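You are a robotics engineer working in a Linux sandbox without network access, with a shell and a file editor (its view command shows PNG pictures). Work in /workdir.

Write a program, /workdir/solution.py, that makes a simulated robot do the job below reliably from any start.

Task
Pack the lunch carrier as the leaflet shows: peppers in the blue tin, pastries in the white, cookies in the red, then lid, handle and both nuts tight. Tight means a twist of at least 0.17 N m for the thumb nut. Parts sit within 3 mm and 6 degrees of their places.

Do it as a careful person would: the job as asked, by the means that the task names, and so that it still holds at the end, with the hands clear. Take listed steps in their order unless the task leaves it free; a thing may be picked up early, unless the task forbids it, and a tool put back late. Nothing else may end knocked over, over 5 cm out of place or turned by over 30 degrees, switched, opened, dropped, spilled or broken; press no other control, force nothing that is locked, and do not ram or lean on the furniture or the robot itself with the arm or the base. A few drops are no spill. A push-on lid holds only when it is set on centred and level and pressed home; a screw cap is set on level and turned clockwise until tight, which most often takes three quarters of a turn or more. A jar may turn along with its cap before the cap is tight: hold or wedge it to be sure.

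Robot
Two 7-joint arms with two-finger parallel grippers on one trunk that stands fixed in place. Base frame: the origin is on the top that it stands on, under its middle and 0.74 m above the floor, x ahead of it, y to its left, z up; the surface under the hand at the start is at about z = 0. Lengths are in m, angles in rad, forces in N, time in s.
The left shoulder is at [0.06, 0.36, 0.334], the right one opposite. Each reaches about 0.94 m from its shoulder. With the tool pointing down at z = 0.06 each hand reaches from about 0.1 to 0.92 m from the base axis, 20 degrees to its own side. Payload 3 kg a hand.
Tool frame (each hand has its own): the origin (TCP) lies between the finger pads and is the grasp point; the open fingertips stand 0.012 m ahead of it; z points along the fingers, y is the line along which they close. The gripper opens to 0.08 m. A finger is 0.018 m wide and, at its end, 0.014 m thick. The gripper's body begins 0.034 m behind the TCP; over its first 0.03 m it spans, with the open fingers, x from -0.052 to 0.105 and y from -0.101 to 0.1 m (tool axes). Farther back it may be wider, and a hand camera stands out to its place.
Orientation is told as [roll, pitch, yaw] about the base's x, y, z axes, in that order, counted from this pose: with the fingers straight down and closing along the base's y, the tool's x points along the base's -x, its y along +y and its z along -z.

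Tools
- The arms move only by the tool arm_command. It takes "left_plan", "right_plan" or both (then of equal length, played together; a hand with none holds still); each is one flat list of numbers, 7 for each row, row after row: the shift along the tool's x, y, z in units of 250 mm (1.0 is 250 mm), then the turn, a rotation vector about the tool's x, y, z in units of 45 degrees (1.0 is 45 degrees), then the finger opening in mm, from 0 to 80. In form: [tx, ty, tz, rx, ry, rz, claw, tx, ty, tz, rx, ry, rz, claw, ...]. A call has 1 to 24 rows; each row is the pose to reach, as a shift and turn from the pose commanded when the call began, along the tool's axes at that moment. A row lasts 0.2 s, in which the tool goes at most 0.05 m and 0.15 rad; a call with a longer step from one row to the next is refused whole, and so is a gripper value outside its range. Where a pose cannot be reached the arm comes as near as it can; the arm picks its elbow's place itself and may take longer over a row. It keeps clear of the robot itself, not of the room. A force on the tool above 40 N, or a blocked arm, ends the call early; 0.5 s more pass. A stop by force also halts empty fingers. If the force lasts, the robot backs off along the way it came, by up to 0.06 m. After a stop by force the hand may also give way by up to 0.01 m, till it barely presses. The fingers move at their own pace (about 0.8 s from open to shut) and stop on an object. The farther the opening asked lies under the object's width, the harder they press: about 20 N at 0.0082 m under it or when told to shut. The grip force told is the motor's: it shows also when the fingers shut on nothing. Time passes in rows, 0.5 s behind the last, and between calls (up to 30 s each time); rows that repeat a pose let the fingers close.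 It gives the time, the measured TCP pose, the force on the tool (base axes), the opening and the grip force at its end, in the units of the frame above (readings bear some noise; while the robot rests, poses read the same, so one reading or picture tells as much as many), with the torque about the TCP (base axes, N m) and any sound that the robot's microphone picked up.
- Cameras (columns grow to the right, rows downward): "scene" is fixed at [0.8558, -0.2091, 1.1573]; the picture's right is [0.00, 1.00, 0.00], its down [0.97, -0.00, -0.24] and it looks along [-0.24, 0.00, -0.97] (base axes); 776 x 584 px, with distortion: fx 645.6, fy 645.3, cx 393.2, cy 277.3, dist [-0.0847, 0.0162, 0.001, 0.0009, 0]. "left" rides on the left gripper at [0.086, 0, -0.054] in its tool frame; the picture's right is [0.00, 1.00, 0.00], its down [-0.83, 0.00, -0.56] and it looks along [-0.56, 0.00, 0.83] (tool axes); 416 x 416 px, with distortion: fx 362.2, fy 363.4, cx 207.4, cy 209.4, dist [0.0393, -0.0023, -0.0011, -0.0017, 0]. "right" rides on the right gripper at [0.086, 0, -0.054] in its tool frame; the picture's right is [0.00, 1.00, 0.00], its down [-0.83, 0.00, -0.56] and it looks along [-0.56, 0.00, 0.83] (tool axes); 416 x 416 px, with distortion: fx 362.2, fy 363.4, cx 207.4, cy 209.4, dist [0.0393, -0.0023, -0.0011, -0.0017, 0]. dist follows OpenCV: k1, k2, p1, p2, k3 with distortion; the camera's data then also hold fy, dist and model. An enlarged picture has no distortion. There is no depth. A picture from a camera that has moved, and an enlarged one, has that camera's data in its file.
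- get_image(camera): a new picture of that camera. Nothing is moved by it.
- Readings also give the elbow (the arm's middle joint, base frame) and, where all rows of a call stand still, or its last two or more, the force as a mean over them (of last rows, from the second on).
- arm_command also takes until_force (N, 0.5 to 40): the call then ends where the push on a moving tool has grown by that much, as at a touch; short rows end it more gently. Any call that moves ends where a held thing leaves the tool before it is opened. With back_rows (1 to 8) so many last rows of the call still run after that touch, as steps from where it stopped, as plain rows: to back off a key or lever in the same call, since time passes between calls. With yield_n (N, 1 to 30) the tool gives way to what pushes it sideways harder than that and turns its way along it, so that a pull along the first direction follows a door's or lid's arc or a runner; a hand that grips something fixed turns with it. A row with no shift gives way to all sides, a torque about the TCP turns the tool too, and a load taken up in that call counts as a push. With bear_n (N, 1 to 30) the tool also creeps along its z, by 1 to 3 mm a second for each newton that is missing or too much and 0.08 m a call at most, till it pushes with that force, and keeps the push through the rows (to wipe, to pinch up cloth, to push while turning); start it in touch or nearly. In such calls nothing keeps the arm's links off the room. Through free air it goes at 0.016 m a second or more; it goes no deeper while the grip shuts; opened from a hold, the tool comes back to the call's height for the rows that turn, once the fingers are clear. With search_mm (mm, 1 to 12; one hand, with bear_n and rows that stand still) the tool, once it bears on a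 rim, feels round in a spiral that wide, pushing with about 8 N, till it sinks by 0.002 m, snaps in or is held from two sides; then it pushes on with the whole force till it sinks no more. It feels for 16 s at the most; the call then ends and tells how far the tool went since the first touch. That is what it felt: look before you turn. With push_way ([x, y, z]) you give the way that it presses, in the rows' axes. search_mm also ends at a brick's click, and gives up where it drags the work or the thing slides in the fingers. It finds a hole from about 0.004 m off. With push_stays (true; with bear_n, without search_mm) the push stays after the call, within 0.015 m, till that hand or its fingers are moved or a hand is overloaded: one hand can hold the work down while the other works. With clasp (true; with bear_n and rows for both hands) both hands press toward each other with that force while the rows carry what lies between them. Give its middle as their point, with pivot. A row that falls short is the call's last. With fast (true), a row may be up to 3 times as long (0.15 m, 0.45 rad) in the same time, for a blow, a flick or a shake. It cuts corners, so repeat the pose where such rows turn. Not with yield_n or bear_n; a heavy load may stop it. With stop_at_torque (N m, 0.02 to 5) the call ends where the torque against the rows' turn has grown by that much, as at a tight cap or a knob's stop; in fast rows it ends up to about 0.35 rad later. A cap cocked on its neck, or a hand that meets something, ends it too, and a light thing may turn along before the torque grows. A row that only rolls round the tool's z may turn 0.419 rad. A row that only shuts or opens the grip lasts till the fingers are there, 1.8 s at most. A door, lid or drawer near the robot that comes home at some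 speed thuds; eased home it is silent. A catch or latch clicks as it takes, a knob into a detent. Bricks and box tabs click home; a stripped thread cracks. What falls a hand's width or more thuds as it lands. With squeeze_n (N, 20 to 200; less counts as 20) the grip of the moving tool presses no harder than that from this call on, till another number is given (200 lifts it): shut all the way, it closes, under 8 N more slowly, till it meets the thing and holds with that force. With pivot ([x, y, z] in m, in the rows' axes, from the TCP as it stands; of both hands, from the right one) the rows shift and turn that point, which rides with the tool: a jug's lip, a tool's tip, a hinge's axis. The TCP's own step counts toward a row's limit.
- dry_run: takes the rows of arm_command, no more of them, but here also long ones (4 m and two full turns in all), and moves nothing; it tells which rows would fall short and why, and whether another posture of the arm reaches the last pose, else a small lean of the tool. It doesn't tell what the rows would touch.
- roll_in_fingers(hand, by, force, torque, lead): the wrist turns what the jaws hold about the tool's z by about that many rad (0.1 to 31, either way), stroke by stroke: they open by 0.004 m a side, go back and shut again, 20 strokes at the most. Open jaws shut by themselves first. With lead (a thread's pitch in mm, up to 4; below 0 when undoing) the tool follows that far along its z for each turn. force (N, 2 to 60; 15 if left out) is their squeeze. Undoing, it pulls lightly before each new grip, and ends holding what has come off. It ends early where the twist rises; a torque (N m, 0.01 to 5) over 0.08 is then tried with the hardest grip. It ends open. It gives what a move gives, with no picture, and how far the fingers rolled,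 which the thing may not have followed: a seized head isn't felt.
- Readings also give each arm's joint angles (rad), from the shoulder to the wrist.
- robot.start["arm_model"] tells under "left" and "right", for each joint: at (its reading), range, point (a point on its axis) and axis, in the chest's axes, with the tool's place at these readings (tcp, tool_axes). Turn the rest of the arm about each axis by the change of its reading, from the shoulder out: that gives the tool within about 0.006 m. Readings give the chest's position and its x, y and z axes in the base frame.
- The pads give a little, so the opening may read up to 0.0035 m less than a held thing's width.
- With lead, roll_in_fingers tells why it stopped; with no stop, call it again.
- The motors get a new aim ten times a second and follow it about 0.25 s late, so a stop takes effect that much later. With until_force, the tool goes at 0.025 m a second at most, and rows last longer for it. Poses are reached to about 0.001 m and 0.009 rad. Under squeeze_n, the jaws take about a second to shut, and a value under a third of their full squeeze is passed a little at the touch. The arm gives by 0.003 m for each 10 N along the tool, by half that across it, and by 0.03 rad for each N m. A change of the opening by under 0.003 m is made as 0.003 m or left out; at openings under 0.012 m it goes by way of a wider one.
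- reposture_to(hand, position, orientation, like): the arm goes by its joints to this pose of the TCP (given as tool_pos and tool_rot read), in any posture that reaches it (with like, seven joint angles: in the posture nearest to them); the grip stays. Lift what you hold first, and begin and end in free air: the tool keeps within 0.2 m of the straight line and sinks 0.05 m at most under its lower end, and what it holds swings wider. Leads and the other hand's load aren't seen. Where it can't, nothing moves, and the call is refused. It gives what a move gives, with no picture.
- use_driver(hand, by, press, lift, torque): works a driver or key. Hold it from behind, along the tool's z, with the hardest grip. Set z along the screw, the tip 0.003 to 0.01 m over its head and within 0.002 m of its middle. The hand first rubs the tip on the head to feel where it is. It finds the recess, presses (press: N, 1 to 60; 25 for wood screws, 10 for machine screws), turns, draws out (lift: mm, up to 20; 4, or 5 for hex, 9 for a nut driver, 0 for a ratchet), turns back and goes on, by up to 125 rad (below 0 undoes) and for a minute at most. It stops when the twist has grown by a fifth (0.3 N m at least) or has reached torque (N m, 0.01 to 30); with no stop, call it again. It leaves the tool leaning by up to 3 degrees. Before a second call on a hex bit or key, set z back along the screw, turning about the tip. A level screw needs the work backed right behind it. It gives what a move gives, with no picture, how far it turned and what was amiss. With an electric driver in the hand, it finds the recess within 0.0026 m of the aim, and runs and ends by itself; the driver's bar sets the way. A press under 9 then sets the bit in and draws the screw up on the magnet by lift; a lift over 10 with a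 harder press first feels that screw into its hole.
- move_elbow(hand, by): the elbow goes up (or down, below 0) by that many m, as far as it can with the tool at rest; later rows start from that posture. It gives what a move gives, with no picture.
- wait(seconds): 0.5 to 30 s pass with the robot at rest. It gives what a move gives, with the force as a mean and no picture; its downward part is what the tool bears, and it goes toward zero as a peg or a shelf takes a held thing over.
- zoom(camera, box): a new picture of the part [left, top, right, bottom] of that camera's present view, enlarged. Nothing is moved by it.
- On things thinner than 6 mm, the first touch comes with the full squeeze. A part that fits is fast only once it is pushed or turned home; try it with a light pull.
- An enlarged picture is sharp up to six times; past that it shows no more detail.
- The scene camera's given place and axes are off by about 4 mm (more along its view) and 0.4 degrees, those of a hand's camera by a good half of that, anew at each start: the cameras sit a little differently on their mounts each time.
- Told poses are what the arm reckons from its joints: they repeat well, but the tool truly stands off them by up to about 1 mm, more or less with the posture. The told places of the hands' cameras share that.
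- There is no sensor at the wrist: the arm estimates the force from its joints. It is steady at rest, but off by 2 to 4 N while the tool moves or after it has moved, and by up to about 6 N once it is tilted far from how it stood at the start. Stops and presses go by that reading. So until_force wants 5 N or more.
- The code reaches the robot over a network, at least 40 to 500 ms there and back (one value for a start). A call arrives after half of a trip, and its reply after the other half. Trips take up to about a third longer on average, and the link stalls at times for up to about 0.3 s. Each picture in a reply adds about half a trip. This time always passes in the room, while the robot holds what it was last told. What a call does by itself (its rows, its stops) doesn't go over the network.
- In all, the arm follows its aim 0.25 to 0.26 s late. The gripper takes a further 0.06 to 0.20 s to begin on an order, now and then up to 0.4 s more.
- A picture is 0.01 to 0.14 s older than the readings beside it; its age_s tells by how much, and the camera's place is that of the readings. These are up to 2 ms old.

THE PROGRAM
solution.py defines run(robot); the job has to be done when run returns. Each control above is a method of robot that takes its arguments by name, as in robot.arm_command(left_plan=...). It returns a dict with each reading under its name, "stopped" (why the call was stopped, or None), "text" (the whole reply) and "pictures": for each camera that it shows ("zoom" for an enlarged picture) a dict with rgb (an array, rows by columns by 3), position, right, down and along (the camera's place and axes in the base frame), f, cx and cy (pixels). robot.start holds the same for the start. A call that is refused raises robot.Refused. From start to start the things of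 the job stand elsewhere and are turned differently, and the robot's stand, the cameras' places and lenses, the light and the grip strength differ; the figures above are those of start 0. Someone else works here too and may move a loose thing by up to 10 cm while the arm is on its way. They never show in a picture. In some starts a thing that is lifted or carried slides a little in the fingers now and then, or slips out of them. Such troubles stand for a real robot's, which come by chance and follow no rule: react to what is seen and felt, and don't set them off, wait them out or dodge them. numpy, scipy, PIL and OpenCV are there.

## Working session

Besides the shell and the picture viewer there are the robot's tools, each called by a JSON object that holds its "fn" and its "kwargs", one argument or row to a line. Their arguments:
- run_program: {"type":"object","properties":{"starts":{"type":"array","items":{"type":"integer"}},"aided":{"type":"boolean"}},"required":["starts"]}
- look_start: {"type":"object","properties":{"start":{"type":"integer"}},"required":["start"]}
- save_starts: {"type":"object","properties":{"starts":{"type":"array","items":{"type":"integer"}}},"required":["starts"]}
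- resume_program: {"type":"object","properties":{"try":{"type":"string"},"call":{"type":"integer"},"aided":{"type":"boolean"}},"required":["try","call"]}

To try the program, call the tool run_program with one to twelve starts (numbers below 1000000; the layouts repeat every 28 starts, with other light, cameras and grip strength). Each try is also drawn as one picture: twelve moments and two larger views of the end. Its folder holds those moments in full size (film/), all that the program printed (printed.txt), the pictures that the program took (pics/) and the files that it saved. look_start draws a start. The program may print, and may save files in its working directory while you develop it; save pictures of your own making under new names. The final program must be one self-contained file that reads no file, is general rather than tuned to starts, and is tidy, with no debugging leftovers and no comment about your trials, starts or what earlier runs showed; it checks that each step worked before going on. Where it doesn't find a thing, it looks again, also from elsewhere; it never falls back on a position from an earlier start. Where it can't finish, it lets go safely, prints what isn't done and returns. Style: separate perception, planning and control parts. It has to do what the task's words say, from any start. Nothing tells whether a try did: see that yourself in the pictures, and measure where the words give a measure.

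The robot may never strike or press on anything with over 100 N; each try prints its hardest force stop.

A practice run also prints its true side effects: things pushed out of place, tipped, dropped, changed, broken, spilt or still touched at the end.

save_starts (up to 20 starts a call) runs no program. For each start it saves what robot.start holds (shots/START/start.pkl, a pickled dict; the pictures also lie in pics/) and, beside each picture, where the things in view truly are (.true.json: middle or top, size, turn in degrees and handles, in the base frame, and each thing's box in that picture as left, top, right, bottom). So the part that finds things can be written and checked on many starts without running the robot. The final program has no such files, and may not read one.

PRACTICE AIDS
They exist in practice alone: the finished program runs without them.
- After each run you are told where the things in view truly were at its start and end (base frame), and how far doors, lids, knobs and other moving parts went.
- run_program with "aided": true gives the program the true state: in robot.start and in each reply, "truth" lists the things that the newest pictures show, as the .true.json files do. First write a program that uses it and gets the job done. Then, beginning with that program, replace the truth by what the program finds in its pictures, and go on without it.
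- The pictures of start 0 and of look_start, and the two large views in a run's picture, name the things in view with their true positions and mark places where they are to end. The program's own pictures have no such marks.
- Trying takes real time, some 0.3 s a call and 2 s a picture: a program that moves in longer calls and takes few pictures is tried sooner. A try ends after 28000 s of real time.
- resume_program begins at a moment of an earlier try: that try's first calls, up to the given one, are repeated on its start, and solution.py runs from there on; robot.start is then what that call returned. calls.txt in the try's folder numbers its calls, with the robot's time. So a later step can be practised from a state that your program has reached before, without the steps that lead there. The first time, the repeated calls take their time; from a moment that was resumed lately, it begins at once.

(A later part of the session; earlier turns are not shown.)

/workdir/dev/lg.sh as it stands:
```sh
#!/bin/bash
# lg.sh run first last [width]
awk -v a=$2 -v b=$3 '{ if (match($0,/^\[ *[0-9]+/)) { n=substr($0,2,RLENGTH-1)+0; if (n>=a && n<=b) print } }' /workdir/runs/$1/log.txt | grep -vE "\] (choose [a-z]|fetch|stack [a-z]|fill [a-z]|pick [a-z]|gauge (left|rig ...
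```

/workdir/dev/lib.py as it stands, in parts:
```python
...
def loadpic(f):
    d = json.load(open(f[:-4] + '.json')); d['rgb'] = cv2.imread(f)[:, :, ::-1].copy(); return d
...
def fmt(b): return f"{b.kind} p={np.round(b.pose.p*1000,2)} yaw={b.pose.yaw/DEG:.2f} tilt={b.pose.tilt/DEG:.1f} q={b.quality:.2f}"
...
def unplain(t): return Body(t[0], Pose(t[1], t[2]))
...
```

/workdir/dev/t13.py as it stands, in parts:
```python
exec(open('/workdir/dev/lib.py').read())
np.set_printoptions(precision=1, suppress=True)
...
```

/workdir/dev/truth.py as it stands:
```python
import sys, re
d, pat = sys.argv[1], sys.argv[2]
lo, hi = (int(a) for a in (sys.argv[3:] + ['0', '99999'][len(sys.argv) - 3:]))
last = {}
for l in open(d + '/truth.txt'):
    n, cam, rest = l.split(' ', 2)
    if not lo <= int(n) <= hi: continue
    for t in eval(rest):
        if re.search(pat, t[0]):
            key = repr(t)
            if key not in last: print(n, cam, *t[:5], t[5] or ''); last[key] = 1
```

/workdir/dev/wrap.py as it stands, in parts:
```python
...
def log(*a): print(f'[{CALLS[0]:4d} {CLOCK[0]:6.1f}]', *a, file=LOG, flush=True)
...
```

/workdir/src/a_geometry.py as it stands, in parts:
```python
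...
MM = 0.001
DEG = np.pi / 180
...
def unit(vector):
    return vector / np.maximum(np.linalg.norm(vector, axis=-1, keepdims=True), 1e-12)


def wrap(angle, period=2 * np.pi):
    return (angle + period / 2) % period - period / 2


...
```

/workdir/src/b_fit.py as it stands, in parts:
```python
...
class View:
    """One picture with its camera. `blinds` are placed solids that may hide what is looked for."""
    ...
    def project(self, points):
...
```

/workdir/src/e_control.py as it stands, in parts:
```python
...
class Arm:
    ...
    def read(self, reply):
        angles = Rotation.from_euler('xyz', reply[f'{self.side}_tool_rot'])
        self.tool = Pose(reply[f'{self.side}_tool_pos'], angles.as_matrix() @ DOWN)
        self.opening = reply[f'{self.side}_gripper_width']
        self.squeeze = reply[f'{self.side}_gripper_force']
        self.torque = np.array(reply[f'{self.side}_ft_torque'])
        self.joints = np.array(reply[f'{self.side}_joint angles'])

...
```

```bash
cd /workdir && dev/lg.sh 018_start26 105 146 250 | grep -vE "survey|\{L: [0-9]+, R" | head -40; cat dev/mont.py; python3 dev/mont.py v/a.png 3 0.55 runs/018_start26/fit02[45689]_*.jpg
```

```text
[ 105 203.5] fit023 confirm | pepper p=[ 480.66 -145.28 7.5 ] yaw=-133.5 tilt=0.0 q=0.77 d=[-0.29 0.99 0. ] r=[-0. 0. 0.] | blue tin p=[ 459.27 -169.28 4.5 ] yaw=91.6 tilt=0.0 q=0.78 d=[ 0.24 0.05 -0. ] r=[-0. 0. 0.13] slips [[0.0, -0.2, 0.0]] paint 
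[ 105 203.5] confirm -> rel [ 23.4 -22.04 3. ] want (22.5, -22.5, 3.0) error 1.0 mm 0.0 deg cpu 0.6
[ 105 203.5] packed pepper
[ 105 203.5] ===== 6 white tin (0, 0, 55.5)
[ 106 206.6] arm {L: 7} l [592.2 59.5 363.7] h-120.2 F[-1.2 -0.7 -0.1] Tz0.03 w42.2/0.0 
[ 108 206.6] choose -> right pick [ 672.72 -499.24 47. ] h142 lean 0 release [ 515.65 -166.66 94.5 ] h92 lean 0 gripcost 0.0 cpu 0.3
[ 109 209.6] arm {R: 7} r [ 674.2 -498.1 117.6] h142.3 F[0.1 0.6 0.3] Tz-0.14 w21.5/0.1 
[ 110 209.6] fit024 pick | white tin p=[ 638.48 -543.42 8. ] yaw=142.6 tilt=0.0 q=0.73 d=[-0.04 -0.08 0. ] r=[0. 0. 0.36] slips [[-0.0, 0.0, -1.0]] 
[ 111 213.4] arm {R: 4, U: 6.0} r [ 673.1 -498.2 46.7] h142.8 F[-0.1 0. 0.5] Tz-0.01 w21.5/0.0 
[ 112 214.4] arm {R: 1, sq: 200} r [ 673.1 -498.3 46.7] h142.8 F[-0.1 0.3 0.8] Tz0.0 w3.8/30.8 
[ 113 215.4] arm {R: 2} r [ 673.3 -498.7 72.5] h142.8 F[-0.9 0.1 -0.7] Tz-0.11 w7.8/0.0 
[ 114 215.4] fit025 check_load | white tin p=[ 635.34 -538.75 34.66] yaw=142.4 tilt=2.6 q=0.39 d=[-3.61 2.73 1.11] r=[ 2.17 0.74 -0.12] slips [[0.9, -0.6, -0.3]] paint 1.00 cpu 0.2
[ 114 215.4] pick -> True cpu 0.4
[ 115 216.5] arm {R: 10} r [ 668.9 -490.7 76.9] h141.2 F[-0.2 0.4 0.2] Tz-0.04 w0.0/21.2 stopped in row 1 (right hand): the held thing left the tool; 
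[ 116 216.5] fit026 check_load | white tin p=[ 635.27 -534.31 36.75] yaw=140.8 tilt=2.3 q=0.38 d=[ 3.7 -3. -2.4] r=[-2.5 -2.85 -0.12] slips [[-0.8, 0.8, 0.6]] paint 1.00 cpu 0.2
[ 117 219.4] arm {R: 10} r [ 515.7 -170.5 215.8] h92.0 F[ 1.3 -1. 0.4] Tz-0.18 w0.0/20.9 
[ 119 222.0] arm {L: 9} l [328.6 59.9 363.6] h-60.1 F[-0.4 0.3 1. ] Tz-0.23 w42.2/0.2 
[ 120 222.0] fit027 gauge | white tin p=[ 461.42 -176.12 178.63] yaw=91.7 tilt=4.3 q=0.10 d=[ 0.47 -1.06 1.99] r=[-0.01 -1.78 0. ] | frame p=[ 459.82 -167.73 -0. ] yaw=91.6 tilt=0.0 q=0.74 d=[-0.05 0.49 0. ] r=[ 0. 0. -0.] slips [[-0.8, 0.4, -0.1], [
[ 120 222.0] MISHAP in gauge the white tin is not in the fingers
[ 120 222.0] recover white tin
[ 121 225.5] arm {R: 1} r [ 515.8 -170.7 215.5] h92.1 F[-0.1 0.3 -0.2] Tz-0.19 w4.0/0.0 
[ 131 252.9] arm {L: 12} l [328. 60.8 362.9] h-60.0 F[0.1 1.2 0.5] Tz-0.21 w42.2/0.0 
[ 133 252.9] choose -> right pick [ 606.93 -583.9 47. ] h-38 lean 0 release [ 515.07 -165.42 94.5 ] h92 lean 0 gripcost 0.0 cpu 0.3
[ 134 256.1] arm {R: 8} r [ 605.5 -585.3 116.8] h-37.7 F[-0.8 -0.3 -0.3] Tz-0.06 w21.1/0.1 
[ 135 256.1] fit028 pick | white tin p=[ 640.77 -539.22 8. ] yaw=142.3 tilt=0.0 q=0.69 d=[-0.31 0.55 0. ] r=[ 0. -0. -0.01] slips [[-0.0, -0.0, -1.1]] 
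[ 136 259.7] arm {R: 4, U: 6.0} r [ 606.8 -582.6 46.7] h-37.7 F[-0.4 0.9 0.9] Tz-0.18 w21.1/0.0 
[ 137 261.0] arm {R: 1, sq: 200} r [ 606.8 -582.7 46.9] h-37.7 F[-0.3 0.6 1.3] Tz-0.22 w3.8/30.0 
[ 138 262.1] arm {R: 2} r [ 606.4 -582.4 72.1] h-37.7 F[-0.4 0.3 -1.5] Tz-0.22 w3.8/30.1 
[ 139 262.1] fit029 check_load | white tin p=[ 639.94 -538.76 33.54] yaw=142.3 tilt=1.2 q=0.76 d=[-0.8 0.4 0.72] r=[-0.87 -0.26 0.02] slips [[0.8, 0.7, -0.2]] paint 1.00 cpu 0.2
[ 139 262.1] pick -> True cpu 0.4
[ 140 266.9] arm {R: 19} r [ 515.8 -163.7 214.6] h91.3 F[-0.4 -1.5 -1.8] Tz-0.05 w3.8/30.1 
[ 142 269.5] arm {L: 9} l [590.9 60.6 363.4] h-120.1 F[-0.4 -1. -0.2] Tz-0.11 w42.2/0.0 
[ 143 269.5] fit030 gauge | white tin p=[ 461.21 -165.72 175.15] yaw=-86.7 tilt=0.9 q=0.55 d=[ 0.58 0.73 -1.89] r=[-0.41 -0.55 1.98] | frame p=[ 459.63 -167.61 -0. ] yaw=91.6 tilt=0.0 q=0.73 d=[ 0.34 -0.68 0. ] r=[ 0. -0. 0.06] slips [[-0.2, -0.2, -0
[ 143 269.5] gauge -> load in tool [-0.44 54.15 40.31] nominal [ 0. 55.8 39. ] rot [ 1.38 -0.42 -1.94] cpu 2.0
[ 144 274.3] arm {R: 4, U: 6.0} r [ 515.5 -168.3 166.2] h90.0 F[-0.7 0.2 -0.8] Tz-0.08 w3.8/30.1 
[ 145 274.3] fit031 check_load | white tin p=[ 460.2 -167.74 127.97] yaw=-88.1 tilt=0.3 q=0.93 d=[-0.05 0.35 0.67] r=[-0.11 0.11 -0.03] slips [[0.4, -0.1, -0.2]] paint 1.00 cpu 0.2
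[ 146 278.7] arm {R: 4, U: 10} r [ 515.7 -168.4 93. ] h89.9 F[0.3 1.5 1.1] Tz-0.02 w3.8/30.1 l changed by as much as was asked; 
import sys,cv2,numpy as np
def mont(files,cols,out,scale=1.0):
    ims=[cv2.imread(f) if isinstance(f,str) else f for f in files]
    ims=[cv2.resize(i,None,fx=scale,fy=scale,interpolation=cv2.INTER_AREA if scale<1 else cv2.INTER_CUBIC) for i in ims]
    h=max(i.shape[0] for i in ims); w=max(i.shape[1] for i in ims)
    rows=(len(ims)+cols-1)//cols
    M=np.zeros((rows*h,cols*w,3),np.uint8)
    for k,i in enumerate(ims):
        M[k//cols*h:k//cols*h+i.shape[0],k%cols*w:k%cols*w+i.shape[1]]=i
    cv2.imwrite(out,M)
if __name__=='__main__':
    mont(sys.argv[4:],int(sys.argv[2]),sys.argv[1],float(sys.argv[3]))
```

View /workdir/v/a.png

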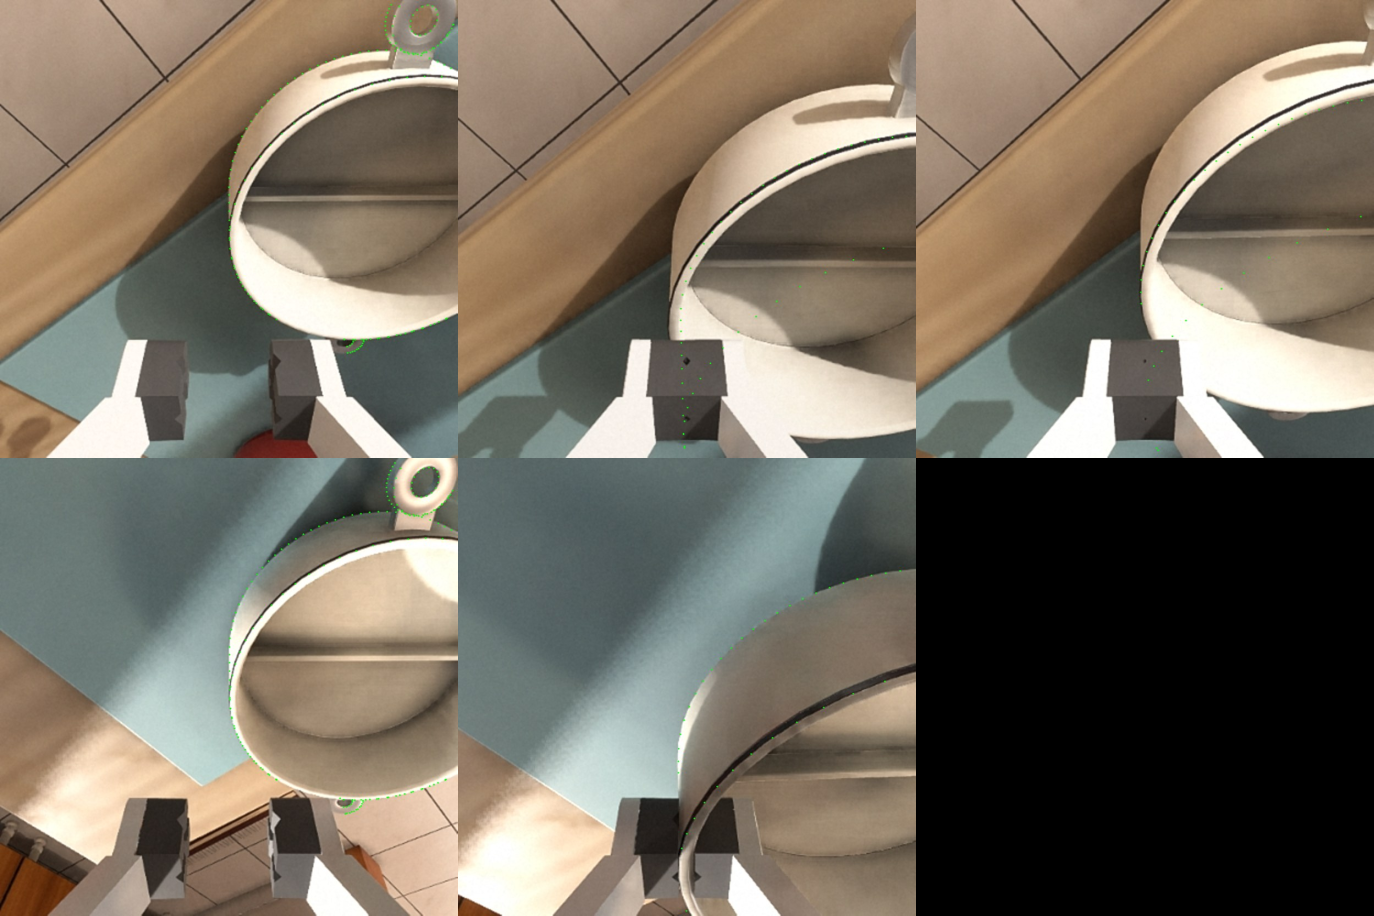

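```bash
cd /workdir && ls runs/018_start0/film; python3 - <<'E'
import pickle, numpy as np
np.set_printoptions(precision=4, suppress=True)
s=pickle.load(open('shots/0/start.pkl','rb'))
for k,v in s['arm_model']['left'].items(): print(k, np.array(v))
E
python3 dev/truth.py runs/018_start0 "frame" | cut -c1-150
```

```text
00_0s.png
01_26s.png
02_70s.png
03_92s.png
04_111s.png
05_135s.png
06_188s.png
07_230s.png
08_278s.png
09_338s.png
10_436s.png
11_510s.png
at [ 0.0632  0.1114  0.085   1.9836 -0.0113  1.0467  0.1538]
range [[-2.8623  2.8623]
 [-1.7279  1.7279]
 [-2.8623  2.8623]
 [ 0.1047  3.0369]
 [-2.8623  2.8623]
 [-0.576   3.1241]
 [-3.6477  2.0769]]
point [[0.06   0.36   0.    ]
 [0.06   0.36   0.    ]
 [0.0951 0.3578 0.3141]
 [0.1761 0.3456 0.3049]
 [0.5457 0.2895 0.1843]
 [0.5457 0.2895 0.1843]
 [0.6327 0.2761 0.0773]]
axis [[ 0.      0.     -1.    ]
 [ 0.0632  0.998   0.    ]
 [-0.1109  0.007  -0.9938]
 [ 0.1471  0.9891 -0.0094]
 [-0.8558  0.1321  0.5002]
 [ 0.1528  0.9883  0.0004]
 [-0.0005 -0.0004  1.    ]]
slides [False False False False False False False]
tcp [ 0.6327  0.2761 -0.0227]
tool_axes [[-1.     -0.0004 -0.0005]
 [-0.0004  1.      0.0004]
 [ 0.0005  0.0004 -1.    ]]
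2 left carrier frame [0.47, -0.183, 0.082] 16.0 0 [0.0, 0.165] 
41 left carrier frame [0.47, -0.183, 0.082] 15.0 0 [0.0, 0.165] 
147 left carrier frame [0.471, -0.183, 0.082] 14.0 0 [0.0, 0.165] 
209 left carrier frame [0.472, -0.182, 0.082] 13.0 0 [0.0, 0.165] 
```

View /workdir/runs/018_start0/film/08_278s.png

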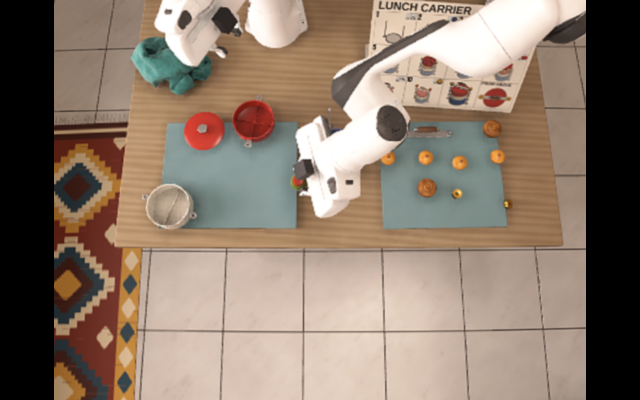

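```bash
cd /workdir && ls start0 start0/pics shots/0 shots/0/pics; python3 - <<'E'
import json,glob
for f in glob.glob('shots/26/pics/*scene.true.json')+glob.glob('shots/0/pics/*scene.true.json')[:1]:
    T=json.load(open(f))
    print(type(T), set(k for t in T for k in t)) if isinstance(T,list) else print(T.keys())
    break
E
for s in 26 20 10; do python3 dev/truth.py runs/018_start$s "pepper|pastry|cookie|tin$" > /tmp/t$s.txt; done; python3 - <<'E'
import numpy as np
for s in (26,20,10):
    out={}
    for l in open(f'/workdir/runs/018_start{s}/truth.txt'):
        n,cam,rest=l.split(' ',2); T=eval(rest)
        for food,tin in (('pepper','blue'),('pastry','white'),('cookie','red')):
            t=[x for x in T if x[0].startswith(tin)]
            fs=[x for x in T if food in x[0]]
            if t and t[0][1][1]>-0.23 and t[0][3]==0:
                c=np.array(t[0][1]); a=np.radians(t[0][2]); R=np.array([[np.cos(a),np.sin(a)],[-np.sin(a),np.cos(a)]])
                rel=[((R@(np.array(x[1])-c)[:2]*1000).round(1).tolist(), round((x[4][0]-t[0][4][0])*1000), x[3]) for x in fs if np.linalg.norm(np.array(x[1])-c)<0.045]
                if len(rel)>=len(out.get(food,[])): out[food]=rel
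    print(s)
    for k,v in out.items(): print('  ',k,v)
E
```

```text
shots/0:
pics
start.pkl

shots/0/pics:
000_left.json
000_left.png
000_left.true.json
000_right.json
000_right.png
000_right.true.json
000_scene.json
000_scene.png
000_scene.true.json

start0:
pics

start0/pics:
000_left.json
000_left.png
000_right.json
000_right.png
000_scene.json
000_scene.png
dict_keys(['time_s', 'things'])
26
   pepper [([-22.6, -22.4], 6, 0), ([21.6, 22.4], 6, 0), ([22.4, -22.6], 6, 0), ([-24.4, 22.6], 6, 0)]
   pastry [([-28.0, 1.5], 6, 0), ([27.0, 0.5], 6, 0)]
   cookie [([21.6, 22.4], 6, 0), ([-22.6, -21.4], 6, 0), ([-22.4, 22.6], 6, 0), ([22.4, -21.6], 6, 0)]
20
   pepper [([-23.9, -22.3], 6, 0), ([22.9, 22.2], 6, 0), ([23.2, -22.8], 6, 0), ([-22.2, 21.9], 6, 0)]
   pastry [([28.0, 0.5], 6, 0), ([-28.1, 0.5], 6, 0)]
   cookie [([21.9, 21.2], 6, 0), ([-21.8, -24.2], 6, 0), ([-22.1, 20.9], 6, 0), ([22.3, -24.9], 6, 0)]
10
   pepper [([22.0, 22.0], 6, 0), ([-21.0, -25.0], 6, 0), ([22.0, -22.0], 6, 0), ([-23.0, 21.0], 6, 0)]
   pastry [([-28.0, 0.0], 6, 0), ([28.0, -1.0], 6, 0)]
   cookie [([22.0, 22.0], 6, 0), ([-22.0, -24.0], 6, 0), ([-22.0, 22.0], 6, 0), ([22.0, -23.0], 6, 0)]
```

View /workdir/start0/pics/000_scene.png

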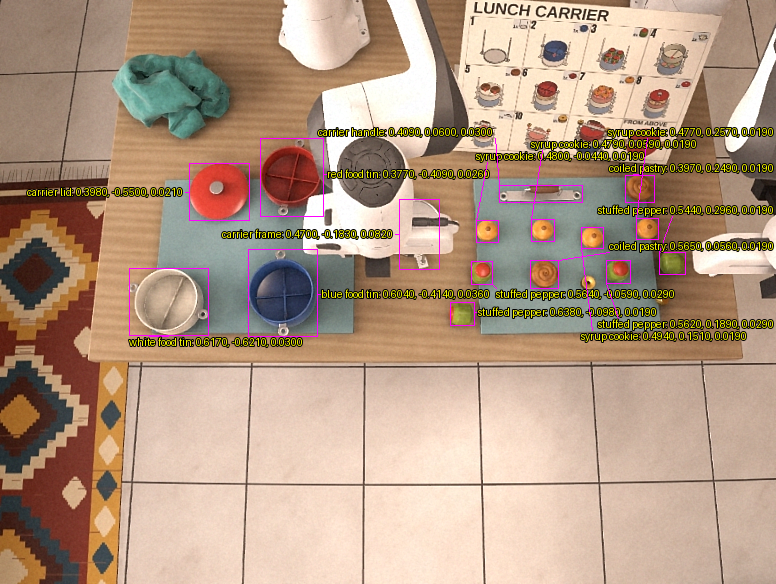

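```bash
cd /workdir && ls v | head -80 | tr '\n' ' '; for d in runs/003_start22 runs/004_start0 runs/005_start0 runs/006_start0; do echo; echo $d; ls $d/pics | grep png | tr '\n' ' '; done
```

```text
a.png a.txt b.png b.txt det0.pkl det1.pkl det10.pkl det22.pkl det25.pkl det8.pkl leaf.png leaf2.png m.png m0.png m1.png m2.png m3.png mock0.txt mock1.txt mock10.txt mock22.txt mock25.txt mock8.txt 
runs/003_start22
000_left.png 000_right.png 000_scene.png 
runs/004_start0
000_left.png 000_right.png 000_scene.png 003_scene.png 004_zoom.png 005_zoom.png 006_zoom.png 007_zoom.png 008_zoom.png 009_zoom.png 
runs/005_start0
000_left.png 000_right.png 000_scene.png 003_zoom.png 006_zoom.png 008_zoom.png 011_zoom.png 013_zoom.png 015_zoom.png 018_zoom.png 020_zoom.png 024_zoom.png 026_zoom.png 029_zoom.png 031_zoom.png 035_zoom.png 038_zoom.png 040_zoom.png 043_zoom.png 045_zoom.png 048_zoom.png 050_zoom.png 053_zoom.png 055_zoom.png 058_zoom.png 060_zoom.png 063_zoom.png 
runs/006_start0
000_left.png 000_right.png 000_scene.png 005_zoom.png 006_zoom.png 010_zoom.png 011_zoom.png 016_zoom.png 017_zoom.png 021_zoom.png 
```

View /workdir/v/leaf2.png

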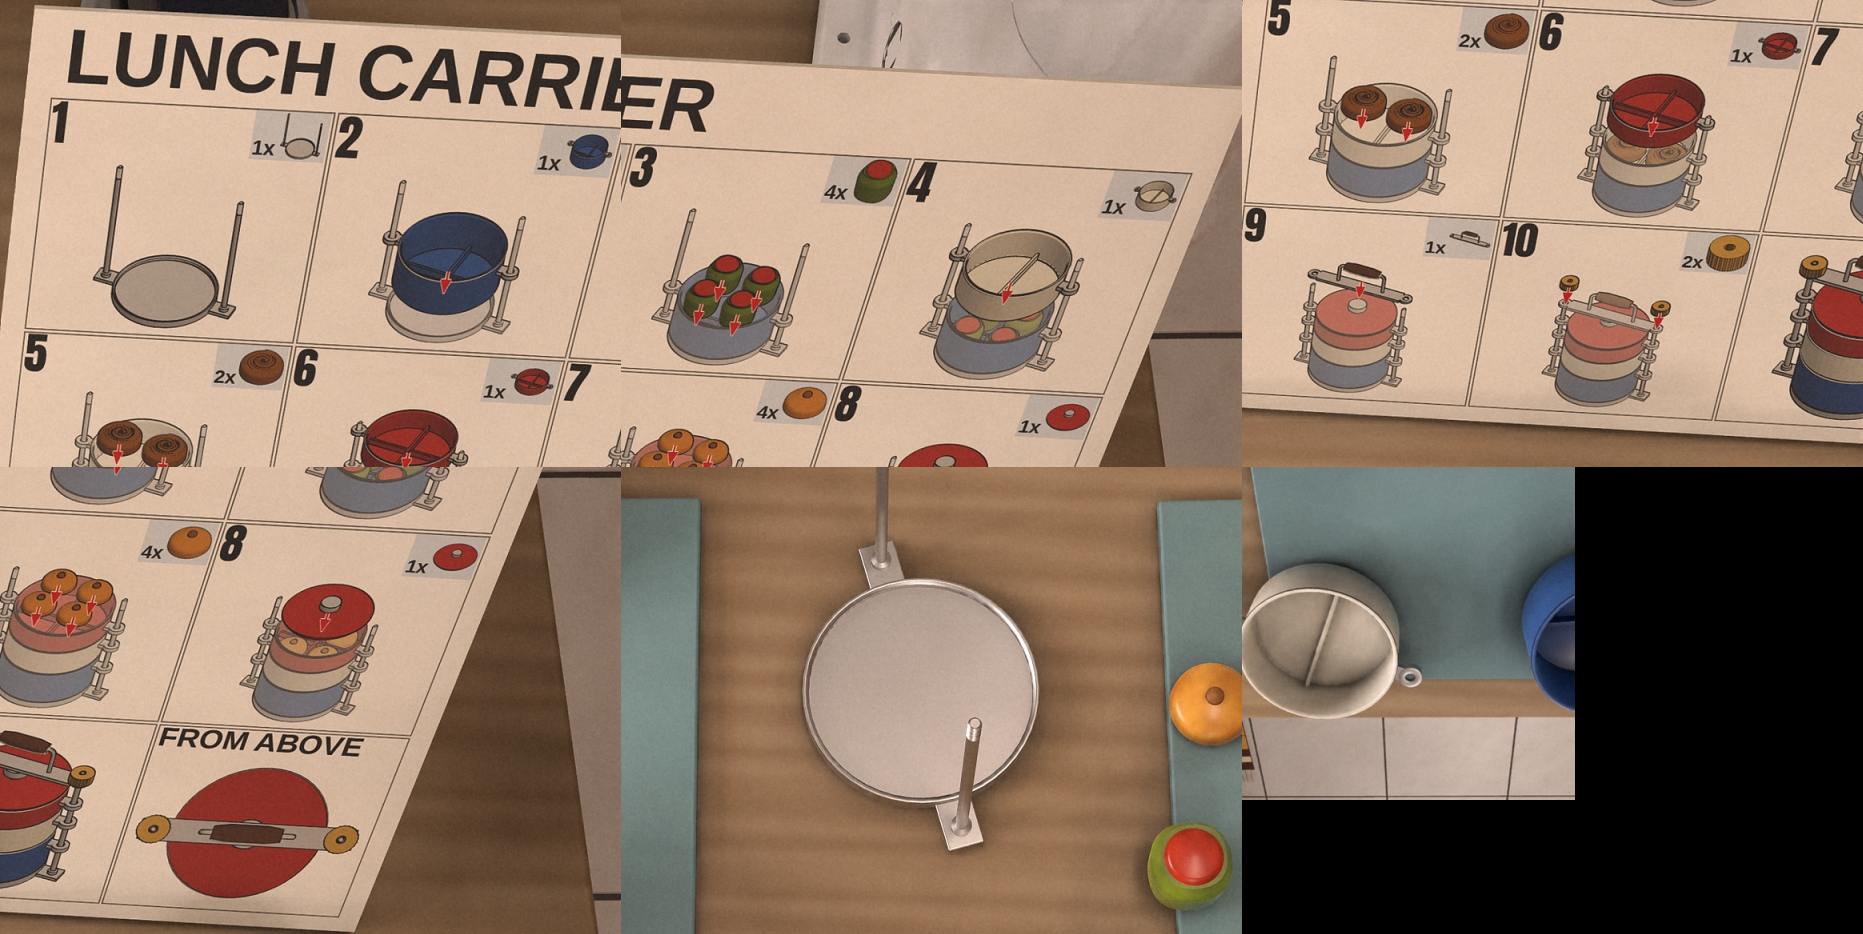

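```bash
cd /workdir && python3 - <<'E'
exec(open('dev/lib.py').read())
d=pickle.load(open('v/det0.pkl','rb'))
L=[unplain(t) for t in d['fixtures'] if t[0]=='leaflet'][0]; print(fmt(L))
out=[]
for n in (4,5,6,7):
    v=View(loadpic(f'runs/004_start0/pics/00{n}_zoom.png')); print(v.size, v.focal)
    up=unit(np.array([-113,0,300.])); k=4
    ys,ss=np.meshgrid(np.arange(-230,230,1/k),np.arange(330,-10,-1/k))
    P=L.pose((ys[...,None]*Y+ss[...,None]*up).reshape(-1,3)*MM)
    px=v.project(P).reshape(*ys.shape,2).astype(np.float32)
    im=cv2.remap(v.rgb[:,:,::-1].copy(),px[...,0],px[...,1],cv2.INTER_CUBIC)
    out.append(im)
M=out[0].copy()
for im in out[1:]:
    m=cv2.erode((im.sum(2)>0).astype(np.uint8),np.ones((15,15)))>0; M[m]=im[m]
cv2.imwrite('v/leafrect.png',M)
for i,im in enumerate(out): cv2.imwrite(f'v/leafrect{i}.png',im)
cv2.imwrite('v/a.png',cv2.resize(M,None,fx=0.7,fy=0.7,interpolation=cv2.INTER_AREA))
E
```

```text
leaflet p=[325.24  96.27   0.  ] yaw=-3.78 tilt=0.0 q=0.00
[776 584] [3736.1 3736.1]
[776 584] [3599.1 3599.1]
[776 584] [3766.3 3766.3]
[776 584] [3636.5 3636.5]
```

View /workdir/v/a.png

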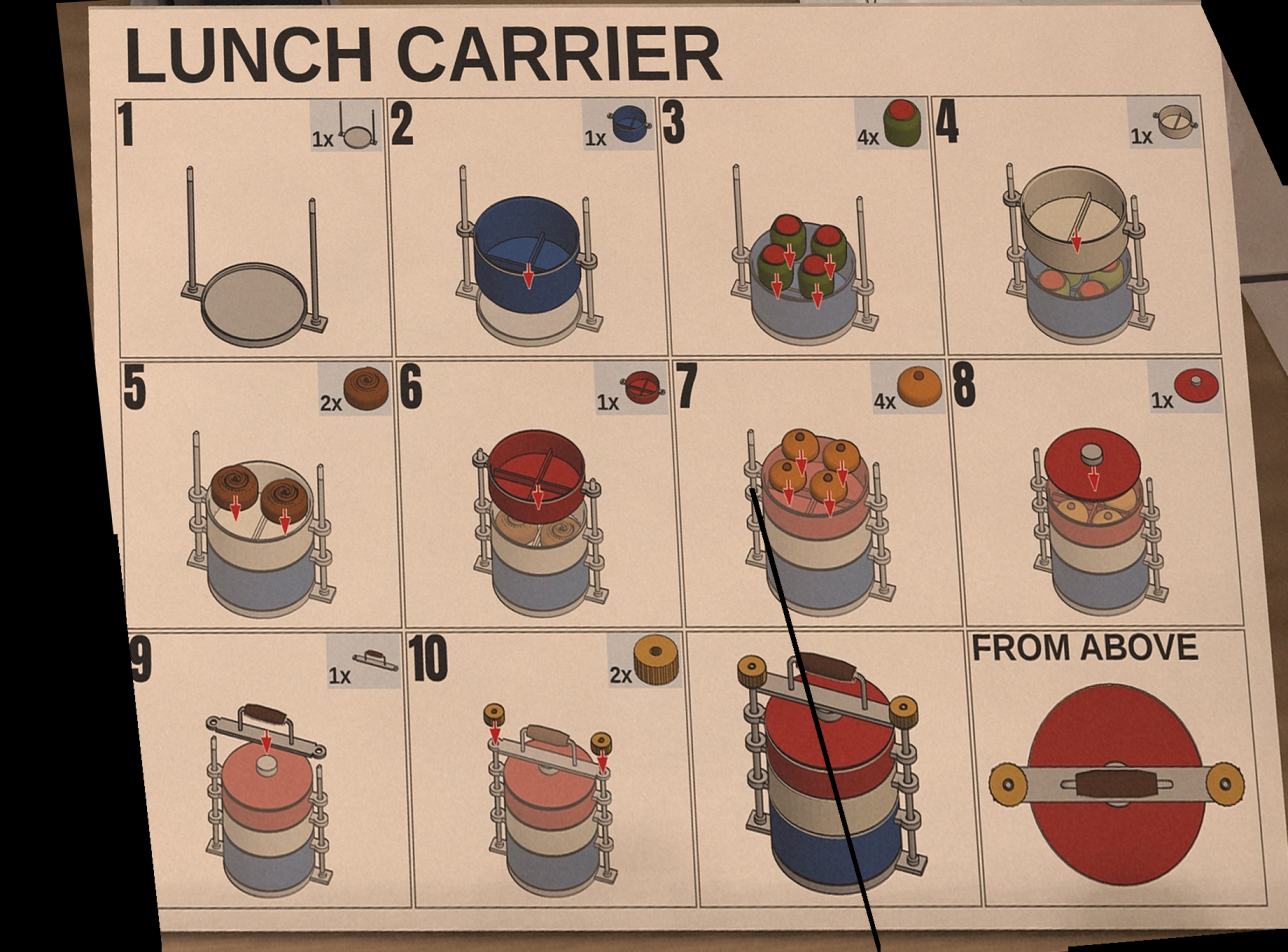

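```bash
cd /workdir && python3 - <<'E'
import cv2, numpy as np
cells={3:(1,[(659,97),(929,96),(945,354),(670,356)]),5:(2,[(120,362),(392,360),(402,628),(125,628)]),7:(3,[(673,360),(945,359),(963,626),(686,627)])}
out=[]
for n,(i,c) in cells.items():
    im=cv2.imread(f'v/leafrect{i}.png') if n!=7 else cv2.imread('v/leafrect3.png')
    H=cv2.getPerspectiveTransform(np.float32(c)/0.7,np.float32([(0,0),(1100,0),(1100,1100),(0,1100)]))
    w=cv2.warpPerspective(im,H,(1100,1100),flags=cv2.INTER_CUBIC)
    cv2.imwrite(f'v/cell{n}.png',w); out.append(w[240:940,240:880])
cv2.imwrite('v/a.png',np.hstack(out))
E
```

```text
(no output)
```

View /workdir/v/a.png

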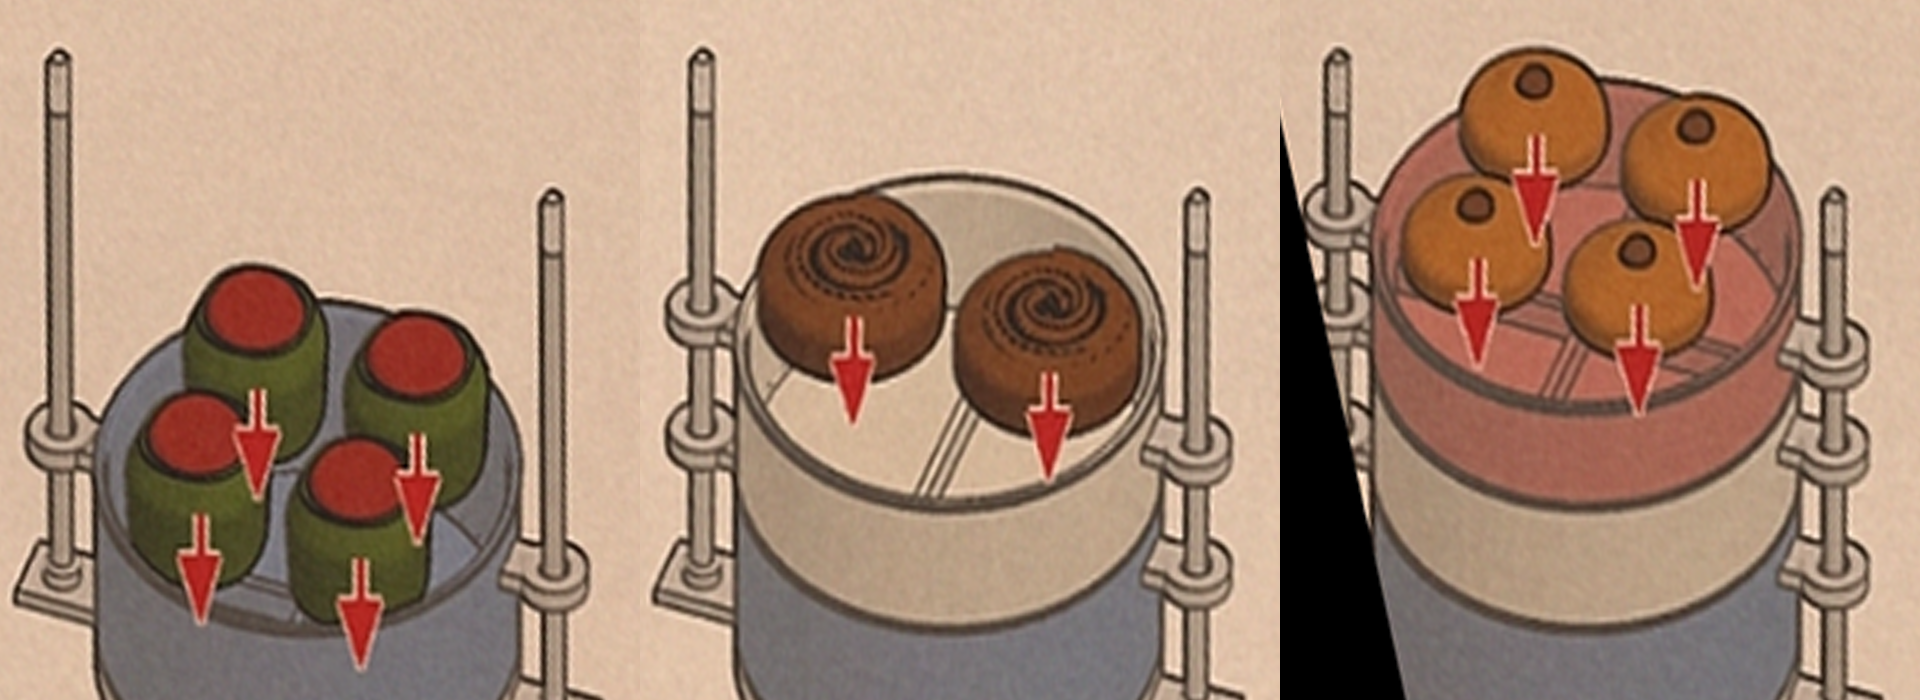

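```bash
cd /workdir && cat > dev/cmp.py <<'E'
"""cmp.py rundir... : fits against truth"""
exec(open('/workdir/dev/lib.py').read())
import re, collections
np.set_printoptions(precision=1, suppress=True)
HALF={'blue tin':28,'white tin':22,'red tin':18,'frame':82.5,'lid':13,'handle':22,'nut':6,'pepper':20.7,'pastry':10.6,'cookie':11}
def name(k): return k.replace(' tin',' food')
def truths(d):
    out={}
    for l in open(d+'/truth.txt'):
        n,cam,rest=l.split(' ',2); out[int(n)]=eval(rest)
    return out
def error(T,n,b):
    c=b.pose(Z*HALF[b.kind]*MM)
    for m in (n,n-1,n-2,n-3):
        ts=[t for t in T.get(m,[]) if name(b.kind) in t[0] and 'board' not in t[0] and np.linalg.norm(t[1]-c)<0.02]
        if ts: 
            t=min(ts,key=lambda t:np.linalg.norm(t[1]-c))
            return np.r_[(c-t[1])/MM, 0 if b.shape.round else wrap(b.pose.yaw-t[2]*DEG,np.pi)/DEG]
def fits(d,callers='.'):
    for l in open(d+'/log.txt'):
        m=re.match(r'\[ *(\d+) .*?\] +(fit\d+) (\w+)',l)
        if m and re.search(callers,m[3]): yield int(m[1]),m[3],f'{d}/{m[2]}_{m[3]}.pkl'
if __name__=='__main__':
    S=collections.defaultdict(list)
    for d in sys.argv[1:]:
        T=truths(d)
        for n,caller,f in fits(d):
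            after=[unplain(t) for t in pickle.load(open(f,'rb'))['after']]
            es=[error(T,n,b) for b in after]
            if es[0] is not None: S[caller,after[0].kind].append(es[0])
            if len(es)>1 and es[0] is not None and es[1] is not None: S[caller+'-rel',after[0].kind].append(es[0]-es[1]*[1,1,0,1])
    for k in sorted(S):
        a=np.array(S[k]); print(f'{k[0]:12s}{k[1]:10s}{len(a):3d} mean',a.mean(0),'sd',a.std(0),'max',np.abs(a).max(0))
E
python3 dev/cmp.py runs/018_start{26,20,10,0}
```

```text
calibrate   frame       8 mean [ 0.2  0.1  0.5 -0.1] sd [1.  0.5 0.  0.4] max [1.7 0.9 0.5 0.6]
check_load  blue tin    8 mean [ 0.2  0.9  1.5 -0. ] sd [0.8 0.6 0.5 0.7] max [1.3 1.9 2.5 1.3]
check_load  cookie     12 mean [ 0.3 -0.1 -0.2  0. ] sd [0.7 0.6 1.1 0. ] max [1.2 1.1 1.8 0. ]
check_load  handle      6 mean [0.1 0.7 1.7 0.1] sd [0.3 0.5 1.  0.4] max [0.5 1.3 2.9 0.8]
check_load  lid         6 mean [ 0.  -0.1  1.6  0. ] sd [0.6 0.6 0.8 0. ] max [1.2 1.  3.1 0. ]
check_load  pastry      6 mean [-1.7 -1.4 -1.8  0. ] sd [1.7 1.5 1.3 0. ] max [4.9 3.6 3.1 0. ]
check_load  pepper     21 mean [ 0.1  0.  -0.6  0. ] sd [1.4 1.  1.  0. ] max [3.  2.7 2.4 0. ]
check_load  red tin     6 mean [ 0.2  0.7  1.5 -0.3] sd [1.  0.6 0.8 0.9] max [1.4 1.5 2.4 2.1]
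check_load  white tin   6 mean [-0.   1.   1.4 -0.5] sd [0.6 0.8 0.5 0.7] max [0.9 2.1 2.2 1.7]
confirm     blue tin    4 mean [ 0.4  0.9 -0.4  0.4] sd [0.6 1.3 0.4 0.3] max [1.1 2.8 1.  0.7]
confirm     cookie     12 mean [ 0.2 -0.3 -0.5  0. ] sd [0.8 0.6 0.  0. ] max [1.6 1.2 0.5 0. ]
confirm     handle      4 mean [-0.3  0.2  0.4  0. ] sd [1.  0.4 0.4 0.3] max [1.4 0.6 0.8 0.4]
confirm     lid         3 mean [0.1 2.  1.8 0. ] sd [1.1 0.7 0.1 0. ] max [1.3 3.  2.  0. ]
confirm     pastry      6 mean [-0.3  0.3 -3.4  0. ] sd [0.9 1.3 3.4 0. ] max [ 1.5  2.  10.9  0. ]
confirm     pepper     15 mean [ 0.2 -0.  -2.8  0. ] sd [0.6 0.7 0.  0. ] max [1.7 1.3 2.8 0. ]
confirm     red tin     5 mean [ 0.5  0.4 -0.5  0.2] sd [0.9 1.  0.4 0.2] max [1.8 2.1 1.1 0.5]
confirm     white tin   3 mean [ 0.5  0.7 -0.4  0.4] sd [0.5 0.9 0.5 0.3] max [1.  2.  0.8 0.8]
confirm-rel blue tin    4 mean [ 0.2 -0.1 -0.4  0.2] sd [0.3 0.3 0.4 0.5] max [0.4 0.6 1.  1. ]
confirm-rel cookie     12 mean [ 0.3 -0.5 -0.5 -0.1] sd [0.7 0.8 0.  0.2] max [1.3 1.9 0.5 0.4]
confirm-rel handle      4 mean [ 0.2  0.2  0.4 -0.1] sd [0.3 0.2 0.4 0.4] max [0.7 0.4 0.8 0.8]
confirm-rel lid         3 mean [-0.4  0.4  1.8 -0.2] sd [0.4 0.3 0.1 0.2] max [0.9 0.8 2.  0.5]
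confirm-rel pastry      6 mean [-0.3 -0.  -3.4 -0.4] sd [0.6 1.2 3.4 0.2] max [ 1.6  1.4 10.9  0.7]
confirm-rel pepper     15 mean [-0.2 -0.7 -2.8 -0.3] sd [0.6 0.7 0.  0.3] max [1.2 2.  2.8 0.8]
confirm-rel red tin     5 mean [ 0.3  0.  -0.5  0.3] sd [0.5 0.2 0.4 0.4] max [0.9 0.3 1.1 0.7]
confirm-rel white tin   3 mean [ 0.4 -0.3 -0.4  0.4] sd [0.1 0.1 0.5 0.4] max [0.6 0.5 0.8 1. ]
gauge       blue tin    4 mean [0.  1.  0.9 0.5] sd [0.9 0.6 0.4 0.2] max [1.2 1.8 1.6 0.8]
gauge       cookie     12 mean [-0.1 -0.1  1.6  0. ] sd [0.5 0.5 0.5 0. ] max [0.9 0.8 2.2 0. ]
gauge       handle      3 mean [-0.1  0.5  0.7  0. ] sd [0.5 0.4 0.3 0.1] max [0.8 0.9 1.  0.2]
gauge       lid         3 mean [-0.1  0.4  2.9  0. ] sd [0.9 0.5 0.1 0. ] max [1.2 1.  3.  0. ]
gauge       pastry      6 mean [ 0.   0.3 -1.   0. ] sd [0.5 2.7 1.7 0. ] max [0.8 4.4 2.8 0. ]
gauge       pepper     15 mean [ 0.1 -0.1  0.6  0. ] sd [0.7 0.5 0.6 0. ] max [1.3 1.  1.6 0. ]
gauge       red tin     3 mean [-0.1  0.6  0.2  0.1] sd [0.9 0.4 0.1 0.5] max [1.3 1.2 0.3 0.6]
gauge       white tin   3 mean [-0.3  1.1  0.5  0.3] sd [0.3 0.9 0.3 0. ] max [0.7 2.3 0.8 0.3]
gauge-rel   blue tin    4 mean [-0.   0.   0.9  0.4] sd [0.3 0.4 0.4 0.4] max [0.5 0.7 1.6 0.9]
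gauge-rel   cookie     12 mean [-0.2 -0.3  1.6 -0.1] sd [0.3 0.5 0.5 0.1] max [0.8 1.1 2.2 0.3]
gauge-rel   handle      3 mean [ 0.2  0.1  0.7 -0. ] sd [0.3 0.5 0.3 0.6] max [0.6 0.6 1.  0.7]
gauge-rel   lid         3 mean [-0.2  0.4  2.9 -0.2] sd [0.4 0.6 0.1 0.2] max [0.8 1.2 3.  0.5]
gauge-rel   pastry      6 mean [-0.1  0.  -1.  -0.4] sd [0.4 2.4 1.7 0.3] max [0.7 3.5 2.8 0.7]
gauge-rel   pepper     15 mean [-0.2 -0.3  0.6 -0.3] sd [0.5 0.5 0.6 0.2] max [1.  1.3 1.6 0.6]
gauge-rel   red tin     3 mean [ 0.3 -0.   0.2  0.2] sd [0.4 0.3 0.1 0.6] max [0.9 0.4 0.3 0.9]
gauge-rel   white tin   3 mean [ 0.1 -0.1  0.5  0.2] sd [0.3 0.4 0.3 0.4] max [0.4 0.6 0.8 0.6]
pick        blue tin    4 mean [ 0.3  0.1  0.  -0.1] sd [0.9 0.4 0.  0.3] max [1.5 0.6 0.  0.4]
pick        cookie     12 mean [ 0.1 -0.3 -0.   0. ] sd [0.7 0.4 0.  0. ] max [1.3 1.  0.  0. ]
pick        handle      3 mean [-0.4  0.4  0.  -0.1] sd [0.4 0.3 0.  0.4] max [0.8 0.8 0.  0.6]
pick        lid         3 mean [0.1 0.  0.  0. ] sd [0.3 0.4 0.  0. ] max [0.6 0.5 0.  0. ]
pick        pastry      6 mean [-0.9 -0.1 -0.4  0. ] sd [1.1 0.6 0.  0. ] max [3.1 1.1 0.4 0. ]
pick        pepper     21 mean [ 0.   0.3 -0.1  0. ] sd [0.9 0.6 0.3 0. ] max [1.9 2.2 0.6 0. ]
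pick        red tin     3 mean [0.3 0.1 0.  0.2] sd [0.8 0.4 0.  0.3] max [1.4 0.7 0.  0.4]
pick        white tin   4 mean [-0.3  0.4  0.   0.5] sd [0.8 0.6 0.  0.2] max [1.4 0.8 0.  0.8]
```

```bash
cd /workdir && python3 - <<'E'
exec(open('dev/cmp.py').read().split("if __name__")[0])
rows=[]
for s in (26,20,10):
    d=f'runs/018_start{s}'; T=truths(d)
    for n,c,f in fits(d):
        D=pickle.load(open(f,'rb')); a=[unplain(t) for t in D['after']]
        if a[0].kind=='pastry':
            t=[t for t in T[n] if 'pastry' in t[0] and np.linalg.norm(t[1]-a[0].centre)<0.02]
            print(s,n,c,f[-18:-4],error(T,n,a[0]),'tilt',round(a[0].pose.tilt/DEG,1),t[:1] and t[0][3:5])
E
python3 dev/mont.py v/a.png 2 0.55 runs/018_start26/fit03[5-6]_*.jpg runs/018_start26/fit0{39,40}_*.jpg;  ls runs/018_start26/fit03[3-9]*jpg
```

```text
26 156 pick 26/fit033_pick [-0.5 -0.6 -0.4  0. ] tilt 0.0 (0, [0.008, 0.029])
26 160 check_load 034_check_load [ 0.2 -3.6 -2.7  0. ] tilt 4.4 (0, [0.033, 0.054])
26 163 gauge 6/fit035_gauge [-0.1 -3.  -2.8  0. ] tilt 0.6 (4, [0.18, 0.205])
26 167 confirm fit036_confirm [-0.6 -1.4 -1.9  0. ] tilt 0.0 (0, [0.06, 0.081])
26 172 pick 26/fit037_pick [-0.9  1.1 -0.4  0. ] tilt 0.0 (0, [0.008, 0.029])
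26 177 check_load 038_check_load [-2.8  1.2 -2.   0. ] tilt 8.1 (0, [0.033, 0.054])
26 180 gauge 6/fit039_gauge [-0.   2.6 -2.8  0. ] tilt 1.2 (8, [0.177, 0.208])
26 184 confirm fit040_confirm [ -1.3   2.  -10.9   0. ] tilt 0.0 (31, [0.053, 0.106])
20 131 pick 20/fit029_pick [-0.3 -0.2 -0.4  0. ] tilt 0.0 (0, [0.008, 0.029])
20 135 check_load 030_check_load [-0.7 -2.  -2.7  0. ] tilt 3.2 (0, [0.033, 0.054])
20 138 gauge 0/fit031_gauge [ 0.4 -1.2  1.3  0. ] tilt 1.0 (3, [0.179, 0.203])
20 142 confirm fit032_confirm [-0.  -0.8 -1.9  0. ] tilt 0.0 (0, [0.06, 0.081])
20 147 pick 20/fit033_pick [ 0.5 -0.5 -0.4  0. ] tilt 0.0 (0, [0.008, 0.029])
20 152 check_load 034_check_load [-0.8 -1.1 -3.1  0. ] tilt 4.2 (0, [0.033, 0.054])
20 155 gauge 0/fit035_gauge [0.8 1.4 1.1 0. ] tilt 4.0 (4, [0.18, 0.206])
20 159 confirm fit036_confirm [ 1.5  1.2 -1.9  0. ] tilt 0.0 (0, [0.06, 0.081])
10 131 pick 10/fit029_pick [-1.1  0.  -0.4  0. ] tilt 0.0 (0, [0.008, 0.029])
10 136 check_load 030_check_load [-1.  -2.3 -0.2  0. ] tilt 4.5 (0, [0.032, 0.054])
10 139 gauge 0/fit031_gauge [-0.2 -2.3 -1.7  0. ] tilt 0.5 (4, [0.177, 0.202])
10 143 confirm fit032_confirm [-0.4 -0.4 -1.9  0. ] tilt 0.0 (0, [0.06, 0.081])
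10 148 pick 10/fit033_pick [-3.1 -0.5 -0.4  0. ] tilt 0.0 (0, [0.008, 0.029])
10 152 check_load 034_check_load [-4.9 -0.6  0.1  0. ] tilt 4.9 (0, [0.033, 0.054])
10 155 gauge 0/fit035_gauge [-0.8  4.4 -1.2  0. ] tilt 1.0 (5, [0.177, 0.204])
10 159 confirm fit036_confirm [-1.2  1.4 -1.9  0. ] tilt 0.0 (0, [0.06, 0.081])
runs/018_start26/fit033_pick.jpg
runs/018_start26/fit034_check_load.jpg
runs/018_start26/fit035_gauge.jpg
runs/018_start26/fit036_confirm.jpg
runs/018_start26/fit037_pick.jpg
runs/018_start26/fit038_check_load.jpg
runs/018_start26/fit039_gauge.jpg
```

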